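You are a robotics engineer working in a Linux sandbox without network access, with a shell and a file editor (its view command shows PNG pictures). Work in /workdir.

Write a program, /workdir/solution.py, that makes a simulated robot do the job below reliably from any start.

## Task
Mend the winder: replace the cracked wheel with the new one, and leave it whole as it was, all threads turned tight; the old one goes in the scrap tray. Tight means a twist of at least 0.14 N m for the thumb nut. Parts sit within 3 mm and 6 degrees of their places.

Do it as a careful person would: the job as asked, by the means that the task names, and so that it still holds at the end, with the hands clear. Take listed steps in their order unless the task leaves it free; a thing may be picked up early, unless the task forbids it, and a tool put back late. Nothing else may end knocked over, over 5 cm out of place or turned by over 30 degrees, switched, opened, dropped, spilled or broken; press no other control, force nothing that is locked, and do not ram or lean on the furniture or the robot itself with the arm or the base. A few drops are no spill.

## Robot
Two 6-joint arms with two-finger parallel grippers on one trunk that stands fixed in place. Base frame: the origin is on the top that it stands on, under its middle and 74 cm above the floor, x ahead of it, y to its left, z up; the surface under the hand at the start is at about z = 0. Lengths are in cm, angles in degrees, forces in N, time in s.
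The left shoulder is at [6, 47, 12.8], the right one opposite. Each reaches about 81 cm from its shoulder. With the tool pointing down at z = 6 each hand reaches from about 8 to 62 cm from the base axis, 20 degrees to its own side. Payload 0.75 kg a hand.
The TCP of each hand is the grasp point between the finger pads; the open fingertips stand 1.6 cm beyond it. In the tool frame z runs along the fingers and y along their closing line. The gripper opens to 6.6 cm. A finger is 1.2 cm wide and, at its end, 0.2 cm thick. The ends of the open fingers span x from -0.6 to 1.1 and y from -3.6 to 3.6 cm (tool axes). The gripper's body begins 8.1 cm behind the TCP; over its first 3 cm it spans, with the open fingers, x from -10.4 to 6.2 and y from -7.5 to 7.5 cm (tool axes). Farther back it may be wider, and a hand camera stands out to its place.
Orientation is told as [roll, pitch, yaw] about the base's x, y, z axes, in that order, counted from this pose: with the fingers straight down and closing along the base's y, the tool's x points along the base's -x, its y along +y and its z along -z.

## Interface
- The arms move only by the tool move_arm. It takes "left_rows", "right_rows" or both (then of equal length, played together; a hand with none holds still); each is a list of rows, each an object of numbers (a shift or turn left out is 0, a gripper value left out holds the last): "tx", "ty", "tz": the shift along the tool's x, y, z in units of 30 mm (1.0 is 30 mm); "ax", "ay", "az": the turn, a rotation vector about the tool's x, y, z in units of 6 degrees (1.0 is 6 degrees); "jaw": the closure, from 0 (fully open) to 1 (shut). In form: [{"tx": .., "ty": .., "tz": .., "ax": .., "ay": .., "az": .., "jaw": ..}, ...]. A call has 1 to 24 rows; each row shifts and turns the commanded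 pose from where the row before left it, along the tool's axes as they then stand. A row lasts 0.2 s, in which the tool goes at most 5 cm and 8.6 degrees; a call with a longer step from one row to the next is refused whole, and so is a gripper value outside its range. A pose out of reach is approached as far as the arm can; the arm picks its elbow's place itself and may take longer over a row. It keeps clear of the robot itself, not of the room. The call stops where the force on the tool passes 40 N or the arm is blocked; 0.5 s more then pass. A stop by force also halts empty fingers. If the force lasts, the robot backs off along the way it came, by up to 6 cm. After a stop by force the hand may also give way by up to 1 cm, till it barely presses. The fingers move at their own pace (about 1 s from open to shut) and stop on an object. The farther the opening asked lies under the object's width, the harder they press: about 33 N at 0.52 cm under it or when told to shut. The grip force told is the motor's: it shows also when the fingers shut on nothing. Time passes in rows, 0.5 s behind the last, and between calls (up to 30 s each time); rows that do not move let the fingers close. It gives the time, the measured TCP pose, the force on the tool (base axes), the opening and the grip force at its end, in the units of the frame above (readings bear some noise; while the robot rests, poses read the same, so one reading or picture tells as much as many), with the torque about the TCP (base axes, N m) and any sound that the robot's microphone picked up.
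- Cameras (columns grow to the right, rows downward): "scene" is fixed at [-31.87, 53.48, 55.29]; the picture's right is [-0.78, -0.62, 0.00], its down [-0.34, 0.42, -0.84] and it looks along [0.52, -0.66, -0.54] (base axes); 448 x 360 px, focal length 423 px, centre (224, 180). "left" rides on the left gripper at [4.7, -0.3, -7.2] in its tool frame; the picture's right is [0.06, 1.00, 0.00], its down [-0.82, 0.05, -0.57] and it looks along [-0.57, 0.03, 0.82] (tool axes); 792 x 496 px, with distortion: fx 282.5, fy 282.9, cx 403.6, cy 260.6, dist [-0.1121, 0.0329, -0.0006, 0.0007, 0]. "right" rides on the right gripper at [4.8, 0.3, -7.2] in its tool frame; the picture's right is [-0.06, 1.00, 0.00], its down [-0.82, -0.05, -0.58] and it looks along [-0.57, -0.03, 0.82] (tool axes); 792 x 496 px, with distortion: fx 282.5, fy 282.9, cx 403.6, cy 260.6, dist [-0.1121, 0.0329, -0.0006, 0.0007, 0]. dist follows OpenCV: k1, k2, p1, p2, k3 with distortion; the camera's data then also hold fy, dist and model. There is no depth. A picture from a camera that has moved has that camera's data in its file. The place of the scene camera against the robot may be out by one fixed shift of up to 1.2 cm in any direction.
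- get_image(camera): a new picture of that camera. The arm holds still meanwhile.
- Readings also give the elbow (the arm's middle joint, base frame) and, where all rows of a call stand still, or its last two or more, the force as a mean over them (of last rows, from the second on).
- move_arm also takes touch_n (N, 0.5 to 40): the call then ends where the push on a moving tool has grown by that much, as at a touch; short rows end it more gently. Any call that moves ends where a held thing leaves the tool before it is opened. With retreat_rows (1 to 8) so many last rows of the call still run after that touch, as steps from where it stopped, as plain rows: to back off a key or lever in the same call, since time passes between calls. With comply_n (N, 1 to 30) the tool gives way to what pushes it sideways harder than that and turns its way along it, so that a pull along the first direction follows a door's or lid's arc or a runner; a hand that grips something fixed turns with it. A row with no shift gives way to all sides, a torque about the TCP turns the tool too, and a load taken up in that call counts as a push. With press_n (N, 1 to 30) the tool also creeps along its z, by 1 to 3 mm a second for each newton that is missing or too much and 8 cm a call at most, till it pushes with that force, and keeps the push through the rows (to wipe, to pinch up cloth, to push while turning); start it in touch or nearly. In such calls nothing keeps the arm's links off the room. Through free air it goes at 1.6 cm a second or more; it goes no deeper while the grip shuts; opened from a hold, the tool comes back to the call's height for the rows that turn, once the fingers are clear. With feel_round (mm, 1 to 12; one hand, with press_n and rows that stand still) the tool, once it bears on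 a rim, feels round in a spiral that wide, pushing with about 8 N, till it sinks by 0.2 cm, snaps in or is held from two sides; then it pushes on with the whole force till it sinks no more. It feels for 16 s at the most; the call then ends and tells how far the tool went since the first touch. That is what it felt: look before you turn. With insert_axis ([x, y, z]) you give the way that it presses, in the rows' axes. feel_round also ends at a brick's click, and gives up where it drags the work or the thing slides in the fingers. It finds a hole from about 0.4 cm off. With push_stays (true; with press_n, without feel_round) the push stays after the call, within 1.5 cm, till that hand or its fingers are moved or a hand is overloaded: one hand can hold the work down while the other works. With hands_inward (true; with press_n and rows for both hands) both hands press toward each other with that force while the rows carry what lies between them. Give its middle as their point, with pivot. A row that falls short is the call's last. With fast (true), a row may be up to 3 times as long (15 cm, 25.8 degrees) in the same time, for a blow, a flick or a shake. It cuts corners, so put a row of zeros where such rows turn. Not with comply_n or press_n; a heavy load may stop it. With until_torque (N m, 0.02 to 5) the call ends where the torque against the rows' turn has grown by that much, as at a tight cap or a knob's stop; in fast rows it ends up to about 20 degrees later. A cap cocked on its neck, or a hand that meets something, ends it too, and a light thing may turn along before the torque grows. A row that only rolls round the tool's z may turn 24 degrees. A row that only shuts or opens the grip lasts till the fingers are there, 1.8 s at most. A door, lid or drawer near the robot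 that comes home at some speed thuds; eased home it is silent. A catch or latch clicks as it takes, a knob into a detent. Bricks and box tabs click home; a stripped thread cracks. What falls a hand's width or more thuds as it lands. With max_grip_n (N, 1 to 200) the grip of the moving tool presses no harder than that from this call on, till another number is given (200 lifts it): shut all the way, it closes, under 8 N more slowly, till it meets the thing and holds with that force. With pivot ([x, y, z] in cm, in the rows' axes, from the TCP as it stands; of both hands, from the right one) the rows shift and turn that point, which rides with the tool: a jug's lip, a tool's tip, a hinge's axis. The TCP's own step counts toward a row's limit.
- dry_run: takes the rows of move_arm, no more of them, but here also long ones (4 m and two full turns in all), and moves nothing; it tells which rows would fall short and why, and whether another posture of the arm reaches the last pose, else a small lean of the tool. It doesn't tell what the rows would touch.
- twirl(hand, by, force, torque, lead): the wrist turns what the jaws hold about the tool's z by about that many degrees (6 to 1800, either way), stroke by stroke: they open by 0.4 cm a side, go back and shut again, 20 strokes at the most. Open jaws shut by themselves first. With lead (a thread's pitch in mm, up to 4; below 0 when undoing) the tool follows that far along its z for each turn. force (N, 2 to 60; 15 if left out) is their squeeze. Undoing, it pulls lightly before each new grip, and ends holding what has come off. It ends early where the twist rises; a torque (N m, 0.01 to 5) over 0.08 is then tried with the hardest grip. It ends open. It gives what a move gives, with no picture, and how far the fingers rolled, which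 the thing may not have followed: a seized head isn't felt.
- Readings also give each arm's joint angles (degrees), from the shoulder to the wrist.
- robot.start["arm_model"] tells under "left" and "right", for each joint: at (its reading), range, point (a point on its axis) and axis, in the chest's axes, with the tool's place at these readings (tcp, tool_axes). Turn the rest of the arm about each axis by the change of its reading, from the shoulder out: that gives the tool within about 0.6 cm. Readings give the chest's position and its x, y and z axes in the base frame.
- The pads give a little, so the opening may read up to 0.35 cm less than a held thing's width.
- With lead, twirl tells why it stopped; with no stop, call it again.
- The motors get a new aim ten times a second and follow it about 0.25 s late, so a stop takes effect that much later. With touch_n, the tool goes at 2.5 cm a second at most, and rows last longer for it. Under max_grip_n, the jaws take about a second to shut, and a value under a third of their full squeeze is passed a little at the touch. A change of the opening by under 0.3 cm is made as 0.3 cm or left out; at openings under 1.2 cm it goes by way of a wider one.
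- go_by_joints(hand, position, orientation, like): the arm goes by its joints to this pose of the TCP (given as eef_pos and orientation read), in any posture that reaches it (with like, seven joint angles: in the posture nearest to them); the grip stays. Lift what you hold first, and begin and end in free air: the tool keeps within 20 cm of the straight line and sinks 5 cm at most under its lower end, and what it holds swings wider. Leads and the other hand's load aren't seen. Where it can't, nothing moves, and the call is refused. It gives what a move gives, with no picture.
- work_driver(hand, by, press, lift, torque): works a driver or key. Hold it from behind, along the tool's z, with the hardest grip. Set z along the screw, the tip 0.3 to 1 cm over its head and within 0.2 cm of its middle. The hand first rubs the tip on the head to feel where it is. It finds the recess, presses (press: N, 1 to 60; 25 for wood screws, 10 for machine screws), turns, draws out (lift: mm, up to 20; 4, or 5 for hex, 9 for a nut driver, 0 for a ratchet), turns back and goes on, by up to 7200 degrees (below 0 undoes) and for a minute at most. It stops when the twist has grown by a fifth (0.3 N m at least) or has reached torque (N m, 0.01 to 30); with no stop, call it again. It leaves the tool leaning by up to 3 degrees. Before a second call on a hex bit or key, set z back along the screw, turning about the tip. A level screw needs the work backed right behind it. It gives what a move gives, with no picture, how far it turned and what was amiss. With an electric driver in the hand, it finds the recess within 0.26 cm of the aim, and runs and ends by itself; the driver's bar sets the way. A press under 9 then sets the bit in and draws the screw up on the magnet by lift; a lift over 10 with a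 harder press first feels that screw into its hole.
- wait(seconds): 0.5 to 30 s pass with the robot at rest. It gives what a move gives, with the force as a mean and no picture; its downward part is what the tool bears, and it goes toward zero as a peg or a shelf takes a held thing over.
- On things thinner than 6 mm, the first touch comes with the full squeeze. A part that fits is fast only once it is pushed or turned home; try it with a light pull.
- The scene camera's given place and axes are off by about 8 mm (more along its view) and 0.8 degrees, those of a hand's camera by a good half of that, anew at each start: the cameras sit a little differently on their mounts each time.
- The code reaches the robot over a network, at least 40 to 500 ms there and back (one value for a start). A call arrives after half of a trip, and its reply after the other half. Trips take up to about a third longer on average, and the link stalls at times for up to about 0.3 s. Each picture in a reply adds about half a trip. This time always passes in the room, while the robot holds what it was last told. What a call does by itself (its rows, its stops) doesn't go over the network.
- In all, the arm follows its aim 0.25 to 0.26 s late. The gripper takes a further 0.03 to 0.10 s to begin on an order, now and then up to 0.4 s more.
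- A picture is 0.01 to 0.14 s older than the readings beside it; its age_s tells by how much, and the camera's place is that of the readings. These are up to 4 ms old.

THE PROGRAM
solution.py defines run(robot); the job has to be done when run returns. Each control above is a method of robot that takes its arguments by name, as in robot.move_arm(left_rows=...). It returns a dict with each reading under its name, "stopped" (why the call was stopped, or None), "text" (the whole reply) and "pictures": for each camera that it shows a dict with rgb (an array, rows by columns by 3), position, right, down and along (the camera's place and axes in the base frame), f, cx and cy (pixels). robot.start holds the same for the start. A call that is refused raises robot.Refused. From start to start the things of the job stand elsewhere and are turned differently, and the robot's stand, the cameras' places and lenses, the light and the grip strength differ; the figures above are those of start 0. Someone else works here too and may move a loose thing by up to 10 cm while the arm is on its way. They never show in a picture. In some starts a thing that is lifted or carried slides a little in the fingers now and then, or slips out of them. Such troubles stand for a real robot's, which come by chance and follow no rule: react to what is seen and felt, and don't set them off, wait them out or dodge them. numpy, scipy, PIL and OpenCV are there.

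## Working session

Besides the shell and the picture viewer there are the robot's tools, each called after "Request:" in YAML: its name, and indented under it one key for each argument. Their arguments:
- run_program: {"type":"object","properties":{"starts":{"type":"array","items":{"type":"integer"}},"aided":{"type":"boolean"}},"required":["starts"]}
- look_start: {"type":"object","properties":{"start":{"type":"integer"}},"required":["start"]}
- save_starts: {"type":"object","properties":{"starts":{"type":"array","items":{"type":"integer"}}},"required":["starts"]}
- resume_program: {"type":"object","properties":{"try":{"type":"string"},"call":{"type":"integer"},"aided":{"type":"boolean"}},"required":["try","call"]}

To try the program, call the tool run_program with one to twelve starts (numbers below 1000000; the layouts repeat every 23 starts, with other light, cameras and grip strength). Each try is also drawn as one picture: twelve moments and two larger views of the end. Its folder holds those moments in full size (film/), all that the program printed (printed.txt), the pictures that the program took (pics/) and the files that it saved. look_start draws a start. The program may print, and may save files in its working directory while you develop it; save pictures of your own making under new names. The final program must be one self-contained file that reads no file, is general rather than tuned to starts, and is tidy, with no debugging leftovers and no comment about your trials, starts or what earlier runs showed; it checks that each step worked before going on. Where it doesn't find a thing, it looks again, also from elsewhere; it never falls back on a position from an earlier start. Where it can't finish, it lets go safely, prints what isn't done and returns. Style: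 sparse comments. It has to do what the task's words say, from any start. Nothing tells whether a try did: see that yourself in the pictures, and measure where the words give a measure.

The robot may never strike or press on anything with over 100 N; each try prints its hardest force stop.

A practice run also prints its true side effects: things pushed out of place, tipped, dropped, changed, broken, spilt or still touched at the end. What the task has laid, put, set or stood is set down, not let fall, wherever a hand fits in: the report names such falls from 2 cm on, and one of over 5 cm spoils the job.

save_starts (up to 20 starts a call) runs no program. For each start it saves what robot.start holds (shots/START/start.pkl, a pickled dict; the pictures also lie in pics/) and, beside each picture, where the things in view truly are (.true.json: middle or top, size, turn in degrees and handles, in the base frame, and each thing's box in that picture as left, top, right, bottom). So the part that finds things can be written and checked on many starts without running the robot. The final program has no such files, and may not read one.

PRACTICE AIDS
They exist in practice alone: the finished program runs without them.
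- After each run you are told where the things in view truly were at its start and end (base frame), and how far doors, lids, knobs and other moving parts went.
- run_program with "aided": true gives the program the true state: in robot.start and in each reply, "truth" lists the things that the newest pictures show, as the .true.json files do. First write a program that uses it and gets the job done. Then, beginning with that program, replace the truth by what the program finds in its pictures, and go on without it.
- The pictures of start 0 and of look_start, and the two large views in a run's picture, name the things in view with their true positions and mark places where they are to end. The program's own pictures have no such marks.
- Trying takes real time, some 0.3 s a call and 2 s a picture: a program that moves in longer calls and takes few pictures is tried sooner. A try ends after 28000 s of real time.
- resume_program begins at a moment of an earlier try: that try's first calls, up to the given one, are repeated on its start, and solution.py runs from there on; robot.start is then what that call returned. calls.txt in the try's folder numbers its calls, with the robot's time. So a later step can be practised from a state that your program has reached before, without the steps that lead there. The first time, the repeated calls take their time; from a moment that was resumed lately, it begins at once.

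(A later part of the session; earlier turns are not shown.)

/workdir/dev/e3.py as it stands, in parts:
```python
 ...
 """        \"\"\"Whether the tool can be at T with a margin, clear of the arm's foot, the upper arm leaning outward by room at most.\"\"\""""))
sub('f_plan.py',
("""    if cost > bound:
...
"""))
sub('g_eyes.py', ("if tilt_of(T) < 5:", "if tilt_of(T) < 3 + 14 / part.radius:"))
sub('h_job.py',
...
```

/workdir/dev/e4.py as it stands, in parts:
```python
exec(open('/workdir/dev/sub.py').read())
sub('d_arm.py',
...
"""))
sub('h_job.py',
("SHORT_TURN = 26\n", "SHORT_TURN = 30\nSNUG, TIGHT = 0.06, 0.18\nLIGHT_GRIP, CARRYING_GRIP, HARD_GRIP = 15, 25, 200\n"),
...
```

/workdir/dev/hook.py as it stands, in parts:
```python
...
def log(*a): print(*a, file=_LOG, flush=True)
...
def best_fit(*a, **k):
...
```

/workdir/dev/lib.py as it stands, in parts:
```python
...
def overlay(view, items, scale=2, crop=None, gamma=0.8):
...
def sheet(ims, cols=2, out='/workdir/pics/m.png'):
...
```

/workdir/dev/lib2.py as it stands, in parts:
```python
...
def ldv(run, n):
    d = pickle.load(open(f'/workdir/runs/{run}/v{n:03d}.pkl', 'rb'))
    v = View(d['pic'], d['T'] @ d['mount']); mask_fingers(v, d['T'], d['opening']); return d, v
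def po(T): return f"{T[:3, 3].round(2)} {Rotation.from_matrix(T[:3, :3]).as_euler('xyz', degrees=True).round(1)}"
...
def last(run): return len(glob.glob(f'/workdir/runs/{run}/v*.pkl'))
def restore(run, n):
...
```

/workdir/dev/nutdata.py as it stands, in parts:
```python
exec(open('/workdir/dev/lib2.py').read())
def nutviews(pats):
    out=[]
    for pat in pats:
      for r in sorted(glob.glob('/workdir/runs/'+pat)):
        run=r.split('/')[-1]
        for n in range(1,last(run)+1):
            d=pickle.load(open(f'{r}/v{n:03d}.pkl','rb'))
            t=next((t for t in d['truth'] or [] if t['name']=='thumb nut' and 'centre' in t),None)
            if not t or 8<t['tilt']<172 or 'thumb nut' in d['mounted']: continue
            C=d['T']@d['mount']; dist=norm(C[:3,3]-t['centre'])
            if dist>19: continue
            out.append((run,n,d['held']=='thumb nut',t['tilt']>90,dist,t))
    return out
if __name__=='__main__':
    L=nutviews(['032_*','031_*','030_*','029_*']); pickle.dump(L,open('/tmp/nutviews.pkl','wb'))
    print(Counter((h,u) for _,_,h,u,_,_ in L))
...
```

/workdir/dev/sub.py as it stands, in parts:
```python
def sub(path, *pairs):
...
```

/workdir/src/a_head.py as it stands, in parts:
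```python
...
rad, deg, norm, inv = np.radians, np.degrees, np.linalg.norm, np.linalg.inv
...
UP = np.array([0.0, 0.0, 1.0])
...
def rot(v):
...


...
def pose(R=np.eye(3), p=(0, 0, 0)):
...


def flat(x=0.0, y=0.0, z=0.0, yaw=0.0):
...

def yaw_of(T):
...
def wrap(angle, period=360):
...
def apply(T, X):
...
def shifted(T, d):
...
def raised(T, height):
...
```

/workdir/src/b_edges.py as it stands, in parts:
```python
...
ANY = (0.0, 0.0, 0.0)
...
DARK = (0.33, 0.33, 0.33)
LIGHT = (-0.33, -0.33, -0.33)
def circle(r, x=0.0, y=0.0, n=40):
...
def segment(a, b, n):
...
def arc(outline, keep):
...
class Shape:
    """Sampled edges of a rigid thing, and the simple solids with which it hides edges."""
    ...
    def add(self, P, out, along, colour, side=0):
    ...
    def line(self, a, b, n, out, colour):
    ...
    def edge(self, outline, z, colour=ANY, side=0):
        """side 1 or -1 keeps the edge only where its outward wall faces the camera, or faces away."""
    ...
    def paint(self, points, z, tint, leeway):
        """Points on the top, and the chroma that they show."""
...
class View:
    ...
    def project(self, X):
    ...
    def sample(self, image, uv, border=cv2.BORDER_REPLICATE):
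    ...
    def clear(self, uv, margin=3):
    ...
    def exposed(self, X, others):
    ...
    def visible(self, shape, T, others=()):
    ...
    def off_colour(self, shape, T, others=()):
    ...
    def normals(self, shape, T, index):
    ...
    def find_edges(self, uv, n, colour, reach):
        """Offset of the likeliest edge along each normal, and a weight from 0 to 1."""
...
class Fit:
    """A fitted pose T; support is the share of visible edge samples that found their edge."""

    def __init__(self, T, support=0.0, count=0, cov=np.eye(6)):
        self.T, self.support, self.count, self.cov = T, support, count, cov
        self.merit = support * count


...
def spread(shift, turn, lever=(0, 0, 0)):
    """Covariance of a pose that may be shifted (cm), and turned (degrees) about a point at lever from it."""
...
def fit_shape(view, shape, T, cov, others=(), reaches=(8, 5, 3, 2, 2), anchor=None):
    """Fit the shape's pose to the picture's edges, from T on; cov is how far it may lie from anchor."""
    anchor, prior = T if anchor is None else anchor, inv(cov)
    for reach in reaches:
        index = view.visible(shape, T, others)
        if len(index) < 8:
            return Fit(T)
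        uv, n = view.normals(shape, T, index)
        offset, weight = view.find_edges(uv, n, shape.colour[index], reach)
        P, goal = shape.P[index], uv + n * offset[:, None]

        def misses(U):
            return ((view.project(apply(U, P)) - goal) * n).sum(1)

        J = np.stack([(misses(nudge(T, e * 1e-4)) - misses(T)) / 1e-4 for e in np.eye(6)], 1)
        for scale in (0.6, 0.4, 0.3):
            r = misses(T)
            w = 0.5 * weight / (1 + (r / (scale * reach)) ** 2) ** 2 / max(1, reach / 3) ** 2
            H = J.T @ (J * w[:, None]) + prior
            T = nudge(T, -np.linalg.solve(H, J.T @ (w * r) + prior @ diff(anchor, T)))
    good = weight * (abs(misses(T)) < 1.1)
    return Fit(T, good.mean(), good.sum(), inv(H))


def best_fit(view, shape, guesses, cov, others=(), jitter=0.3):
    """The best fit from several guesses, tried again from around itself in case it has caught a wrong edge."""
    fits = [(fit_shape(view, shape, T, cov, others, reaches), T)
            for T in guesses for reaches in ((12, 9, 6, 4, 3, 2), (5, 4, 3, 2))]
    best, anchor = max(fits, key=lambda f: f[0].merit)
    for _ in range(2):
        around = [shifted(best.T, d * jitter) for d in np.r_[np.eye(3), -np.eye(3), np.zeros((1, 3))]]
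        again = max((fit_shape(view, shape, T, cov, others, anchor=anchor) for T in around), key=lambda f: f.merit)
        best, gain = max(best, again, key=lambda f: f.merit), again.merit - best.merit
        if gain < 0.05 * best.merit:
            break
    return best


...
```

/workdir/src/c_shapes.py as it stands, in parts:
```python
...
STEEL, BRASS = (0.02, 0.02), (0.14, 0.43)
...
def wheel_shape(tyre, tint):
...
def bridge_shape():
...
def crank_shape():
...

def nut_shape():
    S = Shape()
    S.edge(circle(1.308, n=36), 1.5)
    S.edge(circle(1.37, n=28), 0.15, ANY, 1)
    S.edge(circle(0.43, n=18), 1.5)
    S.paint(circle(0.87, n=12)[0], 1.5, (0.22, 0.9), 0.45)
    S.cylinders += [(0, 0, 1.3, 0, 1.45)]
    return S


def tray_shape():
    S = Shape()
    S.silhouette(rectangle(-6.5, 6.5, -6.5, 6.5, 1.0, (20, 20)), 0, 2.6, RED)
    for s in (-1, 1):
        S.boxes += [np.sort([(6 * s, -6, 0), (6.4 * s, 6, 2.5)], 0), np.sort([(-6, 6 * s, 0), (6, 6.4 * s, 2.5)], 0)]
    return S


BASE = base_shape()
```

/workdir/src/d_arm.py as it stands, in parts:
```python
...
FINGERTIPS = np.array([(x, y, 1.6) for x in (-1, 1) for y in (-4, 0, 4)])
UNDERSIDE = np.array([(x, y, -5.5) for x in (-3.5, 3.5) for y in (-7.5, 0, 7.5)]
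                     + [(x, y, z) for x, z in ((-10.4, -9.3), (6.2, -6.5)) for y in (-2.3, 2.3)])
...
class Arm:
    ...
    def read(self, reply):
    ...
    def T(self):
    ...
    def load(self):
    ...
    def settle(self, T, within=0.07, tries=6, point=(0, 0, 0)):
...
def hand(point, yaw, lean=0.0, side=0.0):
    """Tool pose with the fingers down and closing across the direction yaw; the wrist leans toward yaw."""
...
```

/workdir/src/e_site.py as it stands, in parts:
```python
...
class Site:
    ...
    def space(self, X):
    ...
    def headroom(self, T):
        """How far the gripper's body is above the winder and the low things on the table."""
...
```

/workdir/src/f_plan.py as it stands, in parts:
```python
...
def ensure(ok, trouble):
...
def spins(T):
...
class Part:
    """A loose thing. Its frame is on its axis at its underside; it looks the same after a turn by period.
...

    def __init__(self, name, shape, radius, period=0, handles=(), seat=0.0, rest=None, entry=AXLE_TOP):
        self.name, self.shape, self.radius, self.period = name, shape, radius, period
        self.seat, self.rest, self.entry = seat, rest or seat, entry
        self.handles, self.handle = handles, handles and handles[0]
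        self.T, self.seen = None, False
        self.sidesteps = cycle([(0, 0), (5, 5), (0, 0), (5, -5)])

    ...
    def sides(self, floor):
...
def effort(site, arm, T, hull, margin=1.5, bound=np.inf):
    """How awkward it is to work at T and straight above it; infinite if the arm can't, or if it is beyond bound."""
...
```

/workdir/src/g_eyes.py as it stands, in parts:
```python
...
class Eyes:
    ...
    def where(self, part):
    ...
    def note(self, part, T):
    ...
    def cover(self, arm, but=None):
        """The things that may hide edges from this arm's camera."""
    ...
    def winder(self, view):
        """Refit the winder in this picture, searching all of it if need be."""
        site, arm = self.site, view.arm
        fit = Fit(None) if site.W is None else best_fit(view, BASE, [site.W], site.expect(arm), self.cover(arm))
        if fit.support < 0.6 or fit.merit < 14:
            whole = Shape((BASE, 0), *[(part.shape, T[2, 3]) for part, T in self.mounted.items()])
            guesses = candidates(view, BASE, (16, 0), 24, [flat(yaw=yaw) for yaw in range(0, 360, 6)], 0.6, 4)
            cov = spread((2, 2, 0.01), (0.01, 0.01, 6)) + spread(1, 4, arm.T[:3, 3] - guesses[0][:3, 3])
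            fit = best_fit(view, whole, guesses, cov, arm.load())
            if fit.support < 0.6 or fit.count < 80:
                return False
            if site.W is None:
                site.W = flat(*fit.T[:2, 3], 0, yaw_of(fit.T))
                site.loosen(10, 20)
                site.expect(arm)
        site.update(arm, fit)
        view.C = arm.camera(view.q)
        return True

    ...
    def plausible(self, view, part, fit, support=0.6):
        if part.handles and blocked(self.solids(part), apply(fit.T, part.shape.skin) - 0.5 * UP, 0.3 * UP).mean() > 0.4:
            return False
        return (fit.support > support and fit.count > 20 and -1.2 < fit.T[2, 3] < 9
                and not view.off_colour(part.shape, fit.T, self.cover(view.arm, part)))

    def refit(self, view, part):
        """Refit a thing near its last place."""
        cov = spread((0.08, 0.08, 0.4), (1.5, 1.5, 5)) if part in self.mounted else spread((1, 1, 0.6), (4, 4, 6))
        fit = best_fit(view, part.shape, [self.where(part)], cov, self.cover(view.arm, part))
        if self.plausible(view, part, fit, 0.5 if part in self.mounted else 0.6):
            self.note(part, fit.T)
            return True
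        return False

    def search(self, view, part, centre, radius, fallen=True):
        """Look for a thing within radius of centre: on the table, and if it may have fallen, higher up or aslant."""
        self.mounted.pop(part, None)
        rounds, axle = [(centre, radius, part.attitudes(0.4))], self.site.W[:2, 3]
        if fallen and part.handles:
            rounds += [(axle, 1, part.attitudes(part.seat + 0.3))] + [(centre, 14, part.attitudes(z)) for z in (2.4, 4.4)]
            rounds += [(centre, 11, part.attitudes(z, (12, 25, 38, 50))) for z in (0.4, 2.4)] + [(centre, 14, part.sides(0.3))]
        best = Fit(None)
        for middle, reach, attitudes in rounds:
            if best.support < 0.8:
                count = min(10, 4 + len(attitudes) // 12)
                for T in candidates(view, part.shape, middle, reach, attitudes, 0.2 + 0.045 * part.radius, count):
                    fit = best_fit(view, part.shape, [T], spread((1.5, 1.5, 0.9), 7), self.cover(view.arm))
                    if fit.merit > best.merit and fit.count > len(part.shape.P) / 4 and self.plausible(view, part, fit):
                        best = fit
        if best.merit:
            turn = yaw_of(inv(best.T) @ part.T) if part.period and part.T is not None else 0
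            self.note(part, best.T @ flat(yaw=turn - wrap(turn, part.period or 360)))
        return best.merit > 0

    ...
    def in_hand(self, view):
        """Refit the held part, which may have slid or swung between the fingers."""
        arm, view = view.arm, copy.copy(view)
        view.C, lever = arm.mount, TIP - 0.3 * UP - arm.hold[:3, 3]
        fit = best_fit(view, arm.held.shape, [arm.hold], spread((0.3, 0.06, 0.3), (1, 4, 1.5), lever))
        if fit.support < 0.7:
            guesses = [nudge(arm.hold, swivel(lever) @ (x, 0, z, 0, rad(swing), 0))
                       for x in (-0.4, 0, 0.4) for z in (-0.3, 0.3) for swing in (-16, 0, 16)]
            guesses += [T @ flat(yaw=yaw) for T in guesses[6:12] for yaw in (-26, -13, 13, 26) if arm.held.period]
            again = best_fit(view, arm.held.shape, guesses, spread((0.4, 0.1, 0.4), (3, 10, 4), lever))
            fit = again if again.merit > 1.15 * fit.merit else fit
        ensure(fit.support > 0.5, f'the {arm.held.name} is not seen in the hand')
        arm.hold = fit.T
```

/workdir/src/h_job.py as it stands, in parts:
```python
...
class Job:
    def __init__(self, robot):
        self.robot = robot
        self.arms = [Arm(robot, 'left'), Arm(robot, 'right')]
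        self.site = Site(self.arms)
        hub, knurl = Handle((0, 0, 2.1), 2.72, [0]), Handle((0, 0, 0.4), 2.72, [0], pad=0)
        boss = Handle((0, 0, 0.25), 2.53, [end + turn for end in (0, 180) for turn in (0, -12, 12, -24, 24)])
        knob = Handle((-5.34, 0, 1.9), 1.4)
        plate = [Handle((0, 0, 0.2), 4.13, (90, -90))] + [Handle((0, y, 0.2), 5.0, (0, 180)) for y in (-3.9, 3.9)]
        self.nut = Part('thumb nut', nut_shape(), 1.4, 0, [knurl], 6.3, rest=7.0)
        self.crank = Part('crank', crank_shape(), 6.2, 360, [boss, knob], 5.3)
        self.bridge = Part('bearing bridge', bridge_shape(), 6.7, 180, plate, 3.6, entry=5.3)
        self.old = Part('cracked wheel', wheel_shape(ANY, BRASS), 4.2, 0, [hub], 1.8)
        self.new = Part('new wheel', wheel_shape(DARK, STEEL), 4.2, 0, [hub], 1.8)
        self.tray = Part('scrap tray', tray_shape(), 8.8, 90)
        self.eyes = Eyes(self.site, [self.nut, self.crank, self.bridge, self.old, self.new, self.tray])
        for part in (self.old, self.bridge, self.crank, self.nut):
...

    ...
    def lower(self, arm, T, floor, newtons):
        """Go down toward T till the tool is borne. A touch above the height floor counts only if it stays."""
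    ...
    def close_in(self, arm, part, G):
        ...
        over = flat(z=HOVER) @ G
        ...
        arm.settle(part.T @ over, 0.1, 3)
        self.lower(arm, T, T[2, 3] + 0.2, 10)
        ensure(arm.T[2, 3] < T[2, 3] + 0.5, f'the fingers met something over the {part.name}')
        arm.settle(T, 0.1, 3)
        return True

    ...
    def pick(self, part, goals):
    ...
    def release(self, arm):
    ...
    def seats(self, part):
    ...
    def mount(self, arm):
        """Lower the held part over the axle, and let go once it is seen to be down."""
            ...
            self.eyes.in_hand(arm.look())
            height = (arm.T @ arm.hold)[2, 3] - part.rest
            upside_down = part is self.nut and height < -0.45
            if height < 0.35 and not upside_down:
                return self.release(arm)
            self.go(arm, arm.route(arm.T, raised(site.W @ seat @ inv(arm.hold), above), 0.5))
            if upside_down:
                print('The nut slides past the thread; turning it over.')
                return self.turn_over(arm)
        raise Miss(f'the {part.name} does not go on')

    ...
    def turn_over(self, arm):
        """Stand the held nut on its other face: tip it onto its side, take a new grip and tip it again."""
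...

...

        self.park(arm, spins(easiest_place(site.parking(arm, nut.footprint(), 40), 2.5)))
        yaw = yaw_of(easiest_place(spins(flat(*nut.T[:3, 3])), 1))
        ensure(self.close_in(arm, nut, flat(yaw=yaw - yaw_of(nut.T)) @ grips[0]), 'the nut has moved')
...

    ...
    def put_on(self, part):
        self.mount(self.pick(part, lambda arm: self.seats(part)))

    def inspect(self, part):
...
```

```bash
cd /workdir; cat > /tmp/b.py <<'E'
exec(open('/workdir/dev/lib2.py').read())
L=pickle.load(open('/tmp/nutviews.pkl','rb'))
def inv_shape():
    S=Shape()
    S.edge(circle(1.308,n=36),1.2); S.edge(circle(1.37,n=28),.15,ANY,1); S.edge(circle(.445,n=18),1.5); S.edge(circle(.91,n=24),1.5)
    S.cylinders+=[(0,0,1.3,0,1.15),(0,0,.89,0,1.45)]
    return S
S,U=inv_shape(),nut_shape()
C=Shape(); C.edge(circle(.91,n=24),1.5)
def ring(v,T):
    idx=v.visible(C,T)
    if len(idx)<5: return 0
    uv,n=v.normals(C,T,idx); o,w=v.find_edges(uv,n,C.colour[idx],2); return (w*(abs(o)<1.1)).mean()
R={}
for run,n,h,u,dist,t in L:
    d,v=ldv(run,n)
    if h: v.C=d['mount']; H=d['hold']; cov=spread((.3,.06,.3),(1,4,1.5))
    else:
        H=d['parts']['thumb nut']; cov=spread((1,1,.6),(4,4,6))
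        if H is None or norm(H[:2,3]-t['centre'][:2])>1.5 or dist>15: continue
    a=best_fit(v,U,[H],cov); b=best_fit(v,S,[H,a.T],cov)
    if max(a.support,b.support)<.5: continue
    R.setdefault((h,u),[]).append((a.support,b.support,b.merit/max(a.merit,1),ring(v,b.T),ring(v,a.T)))
for k,x in R.items():
    print(k,len(x)); print(np.percentile(x,[0,2,10,50,90,98,100],axis=0).T.round(2))
E
python3 /tmp/b.py
```

```text
(True, False) 145
[[0.54 0.76 0.81 0.89 0.95 0.98 1.  ]
 [0.38 0.41 0.44 0.5  0.58 0.61 0.66]
 [0.3  0.32 0.37 0.47 0.64 0.77 1.19]
 [0.   0.   0.01 0.08 0.22 0.35 0.46]
 [0.   0.   0.01 0.05 0.22 0.3  0.34]]
(False, False) 94
[[0.71 0.73 0.78 0.85 0.98 1.   1.  ]
 [0.44 0.45 0.47 0.53 0.6  0.65 0.77]
 [0.36 0.39 0.45 0.54 0.65 0.73 0.8 ]
 [0.   0.   0.   0.02 0.14 0.21 0.25]
 [0.   0.   0.   0.02 0.07 0.17 0.28]]
(False, True) 54
[[0.57 0.59 0.63 0.71 0.93 0.97 1.  ]
 [0.57 0.58 0.63 0.74 0.82 0.86 0.92]
 [0.67 0.68 0.85 1.52 1.99 2.13 2.31]
 [0.12 0.19 0.3  0.53 0.7  0.74 0.89]
 [0.13 0.14 0.27 0.38 0.55 0.71 0.72]]
(True, True) 55
[[0.5  0.55 0.71 0.78 0.84 0.88 0.89]
 [0.7  0.74 0.78 0.82 0.87 0.9  0.92]
 [1.15 1.19 1.32 1.63 1.94 3.46 3.71]
 [0.46 0.46 0.52 0.68 0.77 0.83 0.92]
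 [0.21 0.21 0.27 0.39 0.47 0.52 0.6 ]]
```

```bash
cd /workdir; sed -n 283,293p runs/032_start149/log.txt | cut -c1-150; cat > /tmp/a.py <<'E'
exec(open('/workdir/dev/lib2.py').read())
import re
n=int(re.findall(r'look (\d+)',''.join(open('/workdir/runs/032_start149/log.txt').readlines()[:293]))[-1])
j,v,d=restore('032_start149',n); s=j.site; a=j.arms[0]
print(n,po(j.nut.T),j.tray.seen,po(j.tray.T))
T=hand((33.8,31.6,1.76),-179,44); X=apply(T,UNDERSIDE); print(np.c_[X,s.space(X)].round(1), s.headroom(T), effort(s,a,T,FINGERTIPS,.5))
E
python3 /tmp/a.py
```

```text
   refit  thumb nut 0.89/48 True [35.03 31.51  0.09] [   0.     0.  -160.5] TRUE [35.1 31.9  0. ] yaw -50 tilt 0
 CLOSE_IN left thumb nut  t=365
      [367] l [35.25 31.63  7.62] [-0.1 23.   1.6] F [-0.9  0.1 -3.9] Mz -0.07 op 4.91 0.1 
      [368] l [36.17 31.85  7.49] [-0.2 44.4 19.8] F [-8.2  2.1 -0.1] Mz -0.08 op 4.91 0.0 
      [370] l [36.17 31.79  7.53] [ 0.2 44.6 20.5] F [-7.6  1.5  0.9] Mz -0.13 op 3.91 0.2 
    look 34 left
   refit  thumb nut 0.92/54 True [35.01 31.51  0.02] [   0.     0.  -160.5] TRUE [35.1 31.9  0. ] yaw -50 tilt 0
      [371] l [36.17 31.99  4.42] [ 0.2 43.7 20.3] F [2.3 0.6 3. ] Mz 0.08 op 3.91 0.0 
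    look 35 left
   refit  thumb nut 0.92/58 False  TRUE [35.1 31.9  0. ] yaw -50 tilt 0
   search  thumb nut  12.0 0.92/58 0.25/15 0.27/15 0.09/6 True [34.97 31.53  0.01] [ 0.  0. -0.] TRUE [35.1 31.9  0. ] yaw -50 tilt 0
35 [35.01 31.51  0.02] [   0.     0.  -160.5] True [16.26 24.53 -0.46] [ 0.  0. 18.]
[[27.3 39.   3.3  8.8]
 [27.5 31.5  3.3  5.7]
 [27.6 24.   3.3  3.1]
 [32.4 39.1  8.1  5.7]
 [32.5 31.6  8.1  1. ]
 [32.6 24.1  8.1  6.4]
 [19.8 33.7  1.2  0. ]
 [19.9 29.1  1.2  0. ]
 [33.7 33.9 10.7  1.4]
 [33.8 29.3 10.7  0.7]] -2.074586909624114 inf
```

```bash
cd /workdir; cat > /tmp/b.py <<'E'
exec(open('/workdir/dev/lib2.py').read())
L=pickle.load(open('/tmp/nutviews.pkl','rb')); U=nut_shape(); R=[]
for run,n,h,u,dist,t in L:
    d,v=ldv(run,n)
    if h: continue
    H=d['parts']['thumb nut']
    if H is None or norm(H[:2,3]-t['centre'][:2])>1.5: continue
    a=best_fit(v,U,[H],spread((1,1,.6),(4,4,6)))
    if a.support<.6: continue
    X=apply(a.T,U.skin); rgb=v.sample(v.img,v.project(X)[None])[0]; lg=np.log(rgb[v.exposed(X,())&(rgb.max(1)<235)]+5)
    if len(lg)>2: R.append(np.r_[np.median(lg[:,:2]-lg[:,1:],0),np.median(rgb)])
R=np.array(R); print(len(R)); print(np.percentile(R,[0,2,10,50,90,98,100],axis=0).T.round(2)); print(np.sort(norm(R[:,:2]-(.22,.9),axis=1))[-12:].round(2))
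E
python3 /tmp/b.py
```

```text
189
[[ -0.07   0.07   0.16   0.22   0.28   0.3    0.39]
 [  0.19   0.67   0.76   0.85   0.94   1.     1.01]
 [ 33.48  46.95  54.57  74.95 138.77 195.13 229.94]]
[0.22 0.23 0.23 0.23 0.23 0.23 0.24 0.27 0.28 0.47 0.65 0.76]
```

```bash
cd /workdir; cat > /tmp/e.py <<'E'
exec(open('/workdir/dev/sub.py').read())
sub('c_shapes.py',(("def nut_shape():","def tray_shape"),'''def nut_shape(collar=0.0):
    """The nut; upside down, it shows a collar of this height."""
    S = Shape()
    S.edge(circle(1.308, n=36), 1.5 - collar)
    S.edge(circle(1.37, n=28), 0.15, ANY, 1)
    S.edge(circle(0.445 if collar else 0.43, n=18), 1.5)
    if collar:
        S.edge(circle(0.91, n=24), 1.5)
    S.paint(circle(0.68 if collar else 0.87, n=12)[0], 1.5, (0.22, 0.9), 0.45)
    S.cylinders += [(0, 0, 1.3, 0, 1.45 - collar), (0, 0, 0.89, 0, 1.45)]
    return S


'''))
sub('b_edges.py',("""    def __init__(self, T, support=0.0, count=0, cov=np.eye(6)):
        self.T, self.support, self.count, self.cov = T, support, count, cov
""","""    def __init__(self, T=None, shape=None, support=0.0, count=0, cov=None):
        self.T, self.shape, self.support, self.count, self.cov = T, shape, support, count, cov
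"""),("return Fit(T)","return Fit(T, shape)"),("return Fit(T, good.mean()","return Fit(T, shape, good.mean()"),
("def best_fit(view, shape, guesses, cov, others=(), jitter=0.3):","def best_fit(view, shapes, guesses, cov, others=(), jitter=0.3):"),
('"""The best fit from several guesses,','"""The best fit of these shapes from these guesses,'),
("            for T in guesses for reaches in","            for shape in shapes for T in guesses for reaches in"),
("again = max((fit_shape(view, shape, T,","again = max((fit_shape(view, best.shape, T,"))
sub('g_eyes.py',("fit = Fit(None) if site.W is None else best_fit(view, BASE,","fit = Fit() if site.W is None else best_fit(view, [BASE],"),
("best_fit(view, whole,","best_fit(view, [whole],"),("best = Fit(None)","best = Fit()"),
("not view.off_colour(part.shape, fit.T","not view.off_colour(fit.shape, fit.T"),
("best_fit(view, part.shape, [self.where(part)], cov, self.cover(view.arm, part))","best_fit(view, [part.shape] if part in self.mounted else part.faces, [self.where(part)], cov, self.cover(view.arm, part))"),
("best_fit(view, part.shape, [T],","best_fit(view, part.faces, [T],"),
("""            turn = yaw_of(inv(best.T) @ part.T) if part.period and part.T is not None else 0
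            self.note(part, best.T @ flat(yaw=turn - wrap(turn, part.period or 360)))
""","""            turn = 0 if part.T is None else yaw_of(inv(best.T) @ part.T)
            self.note(part, best.T @ flat(yaw=turn - wrap(turn, part.period) if part.period else turn))
"""),
("fit = best_fit(view, arm.held.shape, [arm.hold]","fit = best_fit(view, arm.held.faces, [arm.hold]"),
("again = best_fit(view, arm.held.shape,","again = best_fit(view, arm.held.faces,"),
("        arm.hold = fit.T","        arm.hold, arm.held.upside_down = fit.T, fit.shape is not arm.held.shape"))
sub('f_plan.py',("def __init__(self, name, shape, radius,","def __init__(self, name, faces, radius,"),
("self.name, self.shape, self.radius, self.period = name, shape, radius, period","self.name, self.faces, self.shape, self.radius, self.period = name, faces, faces[0], radius, period"),
("self.T, self.seen = None, False","self.T, self.seen, self.upside_down = None, False, False"))
sub('h_job.py',("'thumb nut', nut_shape(),","'thumb nut', [nut_shape(), nut_shape(0.3)],"),("'crank', crank_shape(),","'crank', [crank_shape()],"),
("bridge_shape(),","[bridge_shape()],"),("wheel_shape(ANY, BRASS),","[wheel_shape(ANY, BRASS)],"),("wheel_shape(DARK, STEEL),","[wheel_shape(DARK, STEEL)],"),("tray_shape(),","[tray_shape()],"),
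("""        self.lower(arm, T, T[2, 3] + 0.2, 10)
        ensure(arm.T[2, 3] < T[2, 3] + 0.5, f'the fingers met something over the {part.name}')
        arm.settle(T, 0.1, 3)
""","""        touched = self.lower(arm, T, T[2, 3] + 0.2, 10)
        short = arm.T[2, 3] - T[2, 3]
        ensure(short < 0.5, f'the fingers met something over the {part.name}')
        arm.settle(raised(T, max(short + 0.1, 0) if touched else 0), 0.1, 3)
"""),
("""            height = (arm.T @ arm.hold)[2, 3] - part.rest
            upside_down = part is self.nut and height < -0.45
            if height < 0.35 and not upside_down:
                return self.release(arm)
""","""            if -0.45 < (arm.T @ arm.hold)[2, 3] - part.rest < 0.28:
                return self.release(arm)
"""),
("""            if upside_down:
                print('The nut slides past the thread; turning it over.')
                return self.turn_over(arm)
""",""),
("""        self.mount(self.pick(part, lambda arm: self.seats(part)))
""","""        arm = self.pick(part, lambda arm: self.seats(part))
        (self.turn_over if part.upside_down else self.mount)(arm)
"""),
("spins(flat(*nut.T[:3, 3]))","spins(flat(*nut.T[:2, 3]))"))
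E
python3 /tmp/e.py; grep -n "best_fit(" src/*.py dev/hook.py | cut -c1-140; for r in runs/02[389]_start*; do awk '/^PUT_ON/{p=$2 $3} /OFFER/{g=1} g&&/lower/{h=1} h&&/in_hand/{print p, $0; g=0; h=0}' $r/log.txt; done | sed -E 's/ +in_hand.*at w\[ *[^ ]+ +[^ ]+ +([^] ]*) *\].*TRUEw \[ *[^ ]+ +[^ ]+ +([^] ]*) *\].*/ \1 \2/' | awk 'NF==3{k=substr($1,1,5)" "$3; n[k]++; if(!(k in lo)||$2<lo[k])lo[k]=$2; if($2>hi[k])hi[k]=$2} END{for(k in n)print k,n[k],lo[k],hi[k]}' | sort
```

```text
src/b_edges.py:233:def best_fit(view, shapes, guesses, cov, others=(), jitter=0.3):
src/g_eyes.py:31:        fit = Fit() if site.W is None else best_fit(view, [BASE], [site.W], site.expect(arm), self.cover(arm))
src/g_eyes.py:36:            fit = best_fit(view, [whole], guesses, cov, arm.load())
src/g_eyes.py:63:        fit = best_fit(view, [part.shape] if part in self.mounted else part.faces, [self.where(part)], cov, self.cover(view
src/g_eyes.py:81:                    fit = best_fit(view, part.faces, [T], spread((1.5, 1.5, 0.9), 7), self.cover(view.arm))
src/g_eyes.py:103:        fit = best_fit(view, arm.held.faces, [arm.hold], spread((0.3, 0.06, 0.3), (1, 4, 1.5), lever))
src/g_eyes.py:108:            again = best_fit(view, arm.held.faces, guesses, spread((0.4, 0.1, 0.4), (3, 10, 4), lever))
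dev/hook.py:31:def best_fit(*a, **k):
beari 3.6 27 3.49 3.65
crank 5.2 23 5.13 5.41
crank 5.3 5 5.15 5.35
newwh 1.7 4 1.83 1.88
newwh 1.8 22 1.71 1.91
newwh 1.9 2 1.87 1.88
newwh 8. 1 8.02 8.02
newwh 8.3 1 8.34 8.34
thumb 7. 23 6.88 7.16
thumb 7.1 4 6.88 7.09
thumb 7.4 1 7.37 7.37
thumb 7.5 3 7.44 7.55
thumb 7.6 4 7.42 7.53
thumb 8. 1 7.97 7.97
```

```bash
cd /workdir; grep -n "slipped out" runs/031_start146/log.txt | head -2; awk '/crank slipped out/{f=1} f' runs/031_start146/log.txt | grep -v "^      \[" | sed -E 's/  +/ /g; s/\[ /[/g; s/( [01]\.[0-9]+\/[0-9]+){6,}/ .../' | cut -c1-170 | head -30; cat dev/ov.py | head -30
```

```text
227:!! MISS in carry : the crank slipped out
!! MISS in carry : the crank slipped out
RECOVER t=278
FIND crank t=280
 look 27 left
 search crank 20.0 ... True [19.98 9.32 1.38] [-102.8 -2.5 -1. ] TRUE [21.25 12.01 -0.7 ] yaw 1 tilt 90
TAKE_OFF crank t=282
 plan crank [0. 0. 0.25] None 0.4s
 plan crank [0. 0. 0.25] None 0.4s
 plan crank [-5.34 0. 1.9 ] ('left', array([-8.2, -27.6, -89.5])) 0.7s
 CLOSE_IN left crank t=282
 look 28 left
 refit crank 0.42/40 False TRUE [21.25 12.01 -0.7 ] yaw 1 tilt 90
 search crank 12.0 ... True w[-0.51 -1.62 5.43] [5.1 -8.3 -67.6] TRUE [21.25 12.01 -0.7 ] yaw 1 tilt 90
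 plan crank [0. 0. 0.25] ('left', array([-6.8, 7.1, 7.9])) 0.2s
 CLOSE_IN left crank t=307
 look 29 left
 refit crank 0.21/20 False TRUE [21.25 12.01 -0.7 ] yaw 1 tilt 90
 search crank 12.0 ... False TRUE [21.25 12.01 -0.7 ] yaw 1 tilt 90
!! MISS in close_in : the crank is not where it was ...
RECOVER t=330
FIND crank t=348
 look 30 left
 winder 0.96/192 True [19.57 0.66 -91.88] [-0.7 0.1 -1. 3.3 -0.5 -3.1] TRUE [19.3 1.2] -92.0
 search crank 20.0 ... True [33.38 7.58 1.65] [69.2 -10.2 73.4] TRUE [21.25 12.01 -0.7 ] yaw 1 tilt 90
TAKE_OFF crank t=350
 plan crank [0. 0. 0.25] None 0.5s
 plan crank [0. 0. 0.25] None 0.4s
 plan crank [-5.34 0. 1.9 ] None 0.7s
!! MISS in take_off : no arm can take the crank
RECOVER t=350
exec(open('/workdir/dev/lib2.py').read())
import argparse
SH = {'thumb nut': nut_shape(), 'crank': crank_shape(), 'bearing bridge': bridge_shape(), 'cracked wheel': wheel_shape(ANY, BRASS), 'new wheel': wheel_shape(DARK, STEEL), 'scrap tray': tray_shape()}
if __name__ == '__main__':
  ap = argparse.ArgumentParser(); ap.add_argument('run'); ap.add_argument('n', nargs='+', type=int); ap.add_argument('-c', type=int, default=3); ap.add_argument('-s', type=float, default=1); ap.add_argument('-b', type=int, nargs=4, default=[0,0,792,496]); ap.add_argument('-r', action='store_true')
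  a = ap.parse_args(); ims = []
  for n in a.n:
    d, v = ldv(a.run, n); items = []
    try: e, _ = ldv(a.run, n + 1)
    except Exception: e = d
    if not a.r:
      if d['held']: items.append((SH[d['held']], d['T'] @ (e if e['held'] else d)['hold']))
      if d['W'] is not None: items += [(base_shape(), d['W'])] + [(SH[k], d['W'] @ T) for k, T in d['mounted'].items()]
      items += [(SH[k], T) for k, T in e['parts'].items() if T is not None and k not in d['mounted'] and k != d['held']]
    im = overlay(v, items, a.s, a.b); cv2.putText(im, str(n), (4,18), 0, .6, (255,255,0), 2); ims.append(im)
  sheet(ims, a.c)
```

```bash
cd /workdir; python3 dev/ov.py 031_start146 27 28 29 30 -c 2 -s 0.9
```

```text
(no output)
```

View /workdir/pics/m.png

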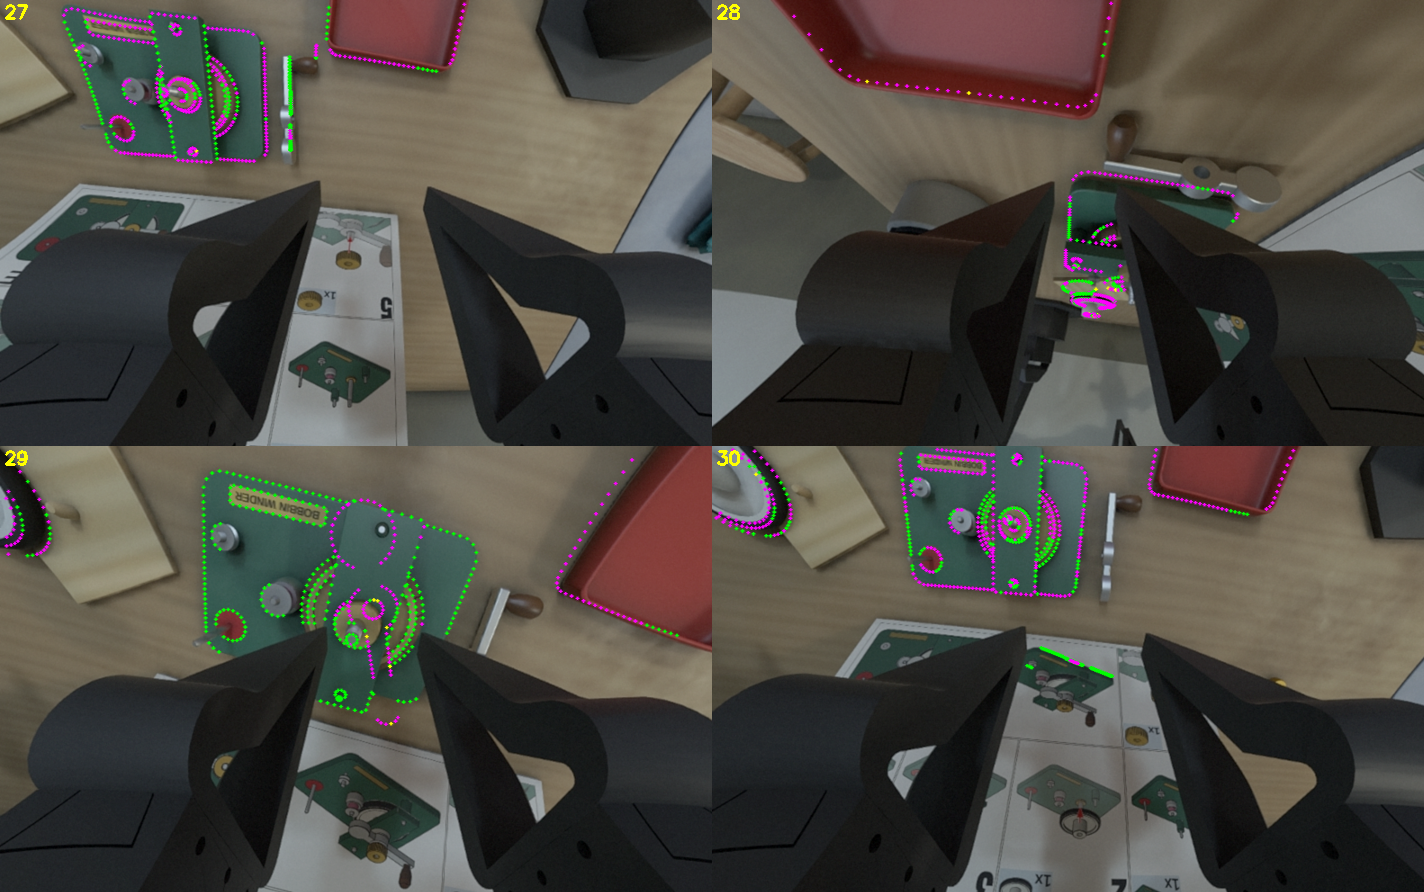

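```bash
cd /workdir; cat > /tmp/b.py <<'E'
exec(open('/workdir/dev/lib2.py').read())
out=[];ims=[]
for run in ('031_start146','030_start140','030_start141'):
    k=0
    for n in range(1,last(run)+1):
        d=pickle.load(open(f'/workdir/runs/{run}/v{n:03d}.pkl','rb'))
        t=next((t for t in d['truth'] or [] if t['name']=='crank' and 'centre' in t),None)
        if not t or not 70<t['tilt']<110: continue
        d,v=ldv(run,n); p=v.project(np.array(t['centre'],float)); dist=norm(v.C[:3,3]-t['centre'])
        if not v.clear(p[None],40)[0]: continue
        out.append((run,n,t,dist))
        if k==0: print(t)
        k+=1
print([(r[-3:],n,round(x)) for r,n,t,x in out]); pickle.dump(out,open('/tmp/sides.pkl','wb'))
for run,n,t,dist in out[::max(1,len(out)//12)][:12]:
    d,v=ldv(run,n); p=v.project(np.array(t['centre'],float)).astype(int); h=int(282*8/dist)
    im=np.pad(v.rgb,((300,300),(300,300),(0,0)))[p[1]+300-h:p[1]+300+h,p[0]+300-h:p[0]+300+h]
    im=cv2.resize(im,(360,360),interpolation=cv2.INTER_CUBIC); cv2.putText(im,f'{run[-3:]}:{n}',(4,18),0,.6,(255,255,0),2); ims.append(im)
sheet(ims,4)
E
python3 /tmp/b.py
```

```text
{'name': 'crank', 'centre': [20.7, 12.0, 1.3], 'size': [11.2, 3.0, 3.8], 'yaw': 1.0, 'tilt': 90, 'foot_top_z': [-0.7, 3.3]}
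{'name': 'crank', 'centre': [24.8, -7.6, 2.5], 'size': [11.2, 3.0, 3.8], 'yaw': -149.0, 'tilt': 90, 'foot_top_z': [-0.9, 5.9]}
{'name': 'crank', 'centre': [34.7, 29.3, 1.3], 'size': [11.2, 3.0, 3.8], 'yaw': -169.0, 'tilt': 90, 'foot_top_z': [-0.7, 3.3]}
[('146', 27, 31), ('146', 28, 16), ('146', 30, 31), ('146', 32, 31), ('140', 81, 35), ('140', 82, 19), ('140', 83, 32), ('140', 84, 16), ('140', 85, 29), ('140', 86, 30), ('140', 87, 18), ('140', 88, 29), ('140', 89, 18), ('140', 90, 29), ('140', 91, 30), ('140', 92, 31), ('140', 93, 36), ('140', 94, 17), ('140', 95, 18), ('140', 96, 30), ('140', 98, 30), ('140', 99, 36), ('140', 100, 16), ('140', 101, 29), ('140', 102, 30), ('140', 104, 36), ('140', 106, 32), ('141', 32, 31), ('141', 47, 21), ('141', 48, 35), ('141', 73, 15), ('141', 74, 43), ('141', 75, 45), ('141', 78, 37), ('141', 80, 42), ('141', 82, 37), ('141', 84, 36), ('141', 88, 37), ('141', 92, 37), ('141', 96, 37), ('141', 98, 35), ('141', 105, 37), ('141', 111, 37)]
```

View /workdir/pics/m.png

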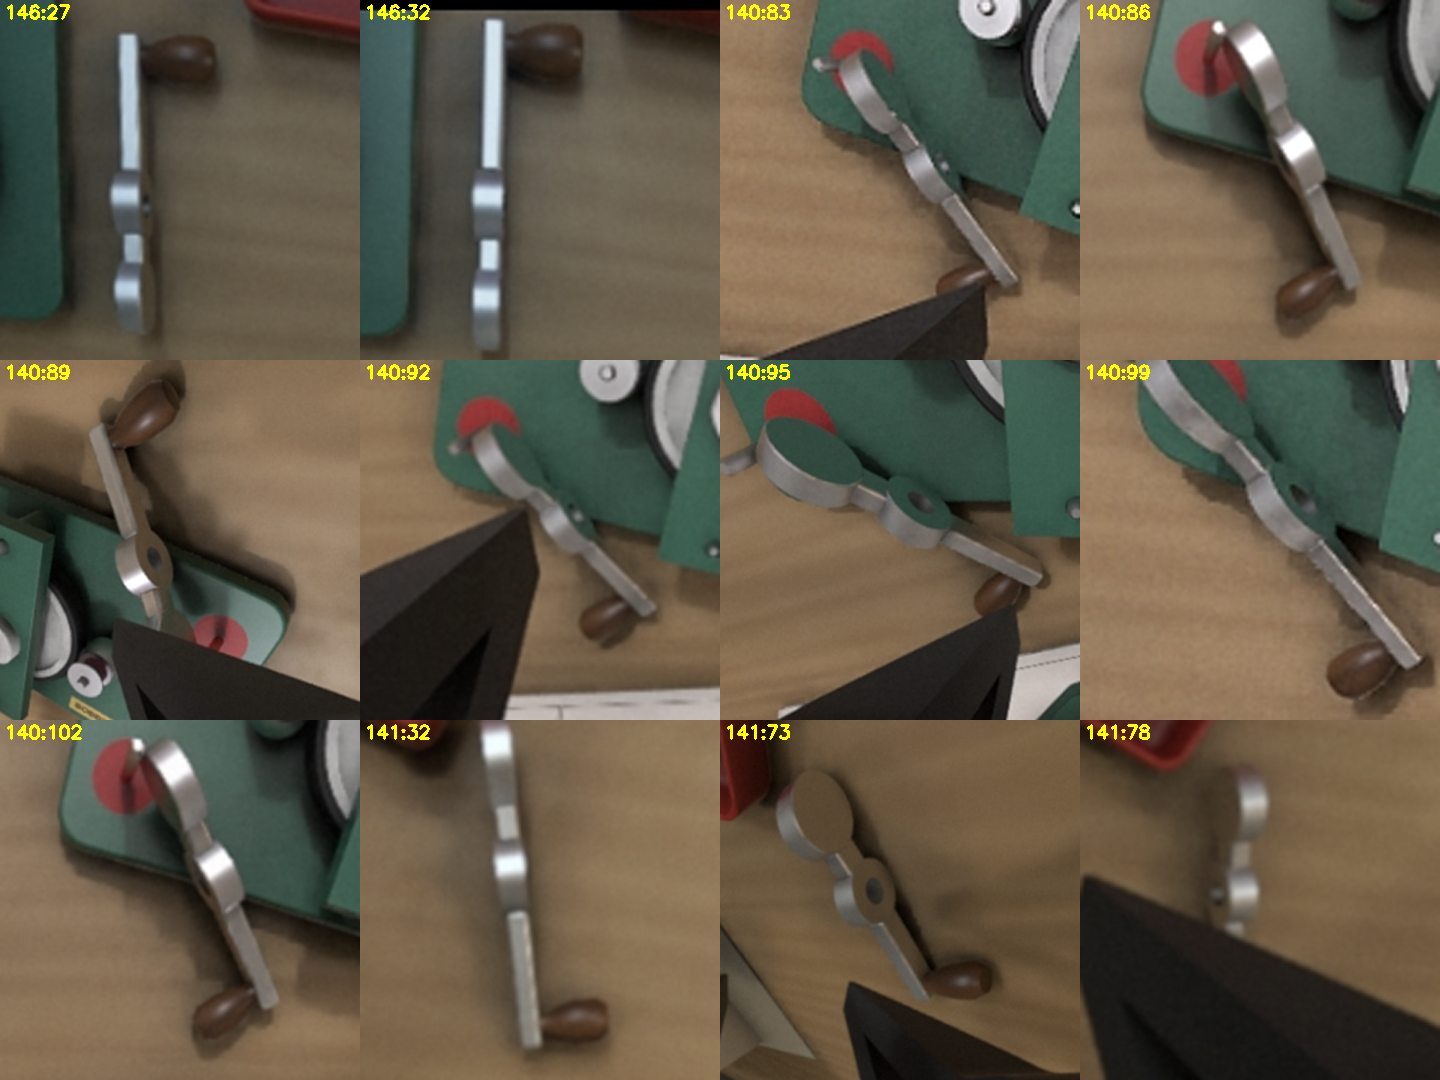

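```bash
cd /workdir; cat > /tmp/b.py <<'E'
exec(open('/workdir/dev/lib2.py').read())
L=[x for x in pickle.load(open('/tmp/sides.pkl','rb')) if x[3]<33]
def flank(b0=.08,b1=.95,h0=0,h1=1.04,r1=.47,r2=.72,zm=2.9,zt=3.8,xe=-5.9,xk=-5.34,wy=.565):
    S=Shape()
    for s in (-1,1):
        facing=lambda out: s*out[:,1]>0.5
        walls=[(arc(circle(1.3,n=20),facing),h0,h1),(arc(circle(1.48,3.59,0,24),facing),b0,b1),(segment((-3.6+2.1*s,wy*s),(-3.6-2.1*s,wy*s),14),b0,b1)]
        for (pts,out),*levels in walls:
            out=np.c_[out,np.zeros(len(out))]
            for z,way in zip(levels,(-1,1)):
                S.add(np.c_[pts,np.full(len(pts),z)],out+way*UP*1.2,np.cross(UP,out),LIGHT,1)
        S.line((xk+s*r1,0,1.4),(xk+s*r2,0,zm),7,(s,0,0),ANY)
        S.line((xk+s*r2,0,zm+.2),(xk+s*(r2-.1),0,zt-.25),3,(s,0,0),ANY)
    S.line((xk-.35,0,zt),(xk+.35,0,zt),4,UP,ANY)
    S.line((xe,0,.25),(xe,0,.75),3,(-1,0,0),ANY)
    return S
P=Part('crank',[crank_shape()],6.2,360); S=flank(); D=[]; ims=[]
for run,n,t,dist in L:
    d,v=ldv(run,n); G=[]
    for roll in (90,-90):
      for pitch in (0,-20,20):
        R=flat(yaw=t['yaw'])@pose(rot((0,rad(pitch),0))@rot((rad(roll),0,0))); T=shifted(R,np.array(t['centre'])-apply(R,(-.55,0,1.9)))
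        G+=[shifted(T,(a,b,0)) for a in (-.7,.7) for b in (-.7,.7)]
    f=best_fit(v,[S],G,spread(1.2,6)); print(run[-3:],n,round(f.support,2),round(f.count),po(f.T))
    if f.support>.5: D.append((v,f.T))
pickle.dump([(T) for v,T in D],open('/tmp/fl.pkl','wb'))
def ev(**k):
    S=flank(**k); return np.mean([fit_shape(v,S,T,spread(.5,3),(),(3,2,2)).support for v,T in D])
p=dict(b0=.08,b1=.95,h0=0,h1=1.04,r1=.47,r2=.72,zm=2.9,zt=3.8,xe=-5.9,xk=-5.34,wy=.565)
for it in range(2):
  for k in p:
    vals=p[k]+.05*np.arange(-3,4); sc=[ev(**{**p,k:x}) for x in vals]; p[k]=round(vals[np.argmax(sc)],2)
  print(p,max(sc))
S=flank(**p)
for v,T in D[::2][:8]:
    f=fit_shape(v,S,T,spread(.5,3)); c=v.project(apply(f.T,(-.5,0,1.5))); h=282*8/norm(v.C[:3,3]-f.T[:3,3]); c=np.clip(c,h,(792-h,496-h))
    ims.append(cv2.resize(overlay(v,[(S,f.T)],3,(c[0]-h,c[1]-h,c[0]+h,c[1]+h)),(360,360)))
sheet(ims,4)
E
python3 /tmp/b.py
```

```text
146 27 0.69 57 [21.84  9.58  1.22] [-89.7 -20.    3.6]
146 28 0.65 50 [22.03  8.65  0.96] [-93.8  -7.4   2.6]
146 30 0.67 55 [21.84  9.58  1.68] [-89.8 -18.3  -1. ]
146 32 0.76 63 [21.77  9.5   1.53] [-91.   -0.3   1.5]
140 82 0.76 55 [23.89 -5.94  2.28] [ -91.   -17.2 -148. ]
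140 83 0.94 62 [23.81 -5.95  2.52] [ -91.   -22.7 -149.9]
140 84 0.44 37 [23.6  -6.05  3.28] [ -85.2  -20.3 -149.1]
140 85 0.88 73 [23.69 -6.01  2.64] [ -88.6   -0.3 -148.3]
140 86 0.81 66 [23.53 -6.04  2.56] [ -88.8  -23.7 -148.9]
140 87 0.79 64 [23.66 -5.95  2.74] [ -87.9  -16.7 -147.6]
140 88 0.89 72 [23.75 -5.78  3.  ] [ -89.2  -15.1 -147.4]
140 89 0.73 49 [22.93 -5.39  1.82] [ -90.8  -23.1 -148.3]
140 90 0.9 75 [23.69 -5.97  2.84] [ -87.6    0.5 -148.8]
140 91 0.82 68 [24.   -6.11  3.74] [ -85.8  -14.9 -151.1]
140 92 0.92 74 [23.7  -5.72  3.03] [ -90.3  -14.6 -146.7]
140 94 0.67 52 [23.16 -6.1   0.73] [ -89.3   17.1 -151.1]
140 95 0.78 53 [23.84 -6.36  1.78] [ -94.    -5.4 -140.4]
140 96 0.94 78 [23.73 -5.96  2.81] [ -88.8  -19.6 -149.4]
140 98 0.85 69 [23.41 -6.06  2.42] [ -89.1  -24.8 -148.8]
140 100 0.74 56 [23.63 -5.97  2.82] [ -85.6  -19.7 -149.8]
140 101 0.9 74 [23.69 -5.98  2.83] [ -88.1    0.3 -148.5]
140 102 0.83 69 [24.07 -6.16  3.87] [ -85.8  -14.9 -151.1]
140 106 0.98 64 [23.6  -6.02  2.17] [ -90.2  -22.6 -150. ]
141 32 0.9 74 [34.16 27.61  1.32] [  89.7  -19.6 -169.5]
141 47 0.44 20 [34.48 30.14  1.45] [ -90.4   -0.  -171.7]
141 73 0.34 28 [35.94 26.8   1.85] [  93.5  -22.  -166.1]
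{'b0': np.float64(0.08), 'b1': np.float64(0.95), 'h0': np.float64(-0.05), 'h1': np.float64(1.04), 'r1': np.float64(0.47), 'r2': np.float64(0.72), 'zm': np.float64(2.75), 'zt': np.float64(3.8), 'xe': np.float64(-5.85), 'xk': np.float64(-5.39), 'wy': np.float64(0.56)} 0.8081207762136854
{'b0': np.float64(0.08), 'b1': np.float64(0.95), 'h0': np.float64(0.0), 'h1': np.float64(0.99), 'r1': np.float64(0.47), 'r2': np.float64(0.72), 'zm': np.float64(2.65), 'zt': np.float64(3.8), 'xe': np.float64(-5.85), 'xk': np.float64(-5.39), 'wy': np.float64(0.56)} 0.8120518837484976
```

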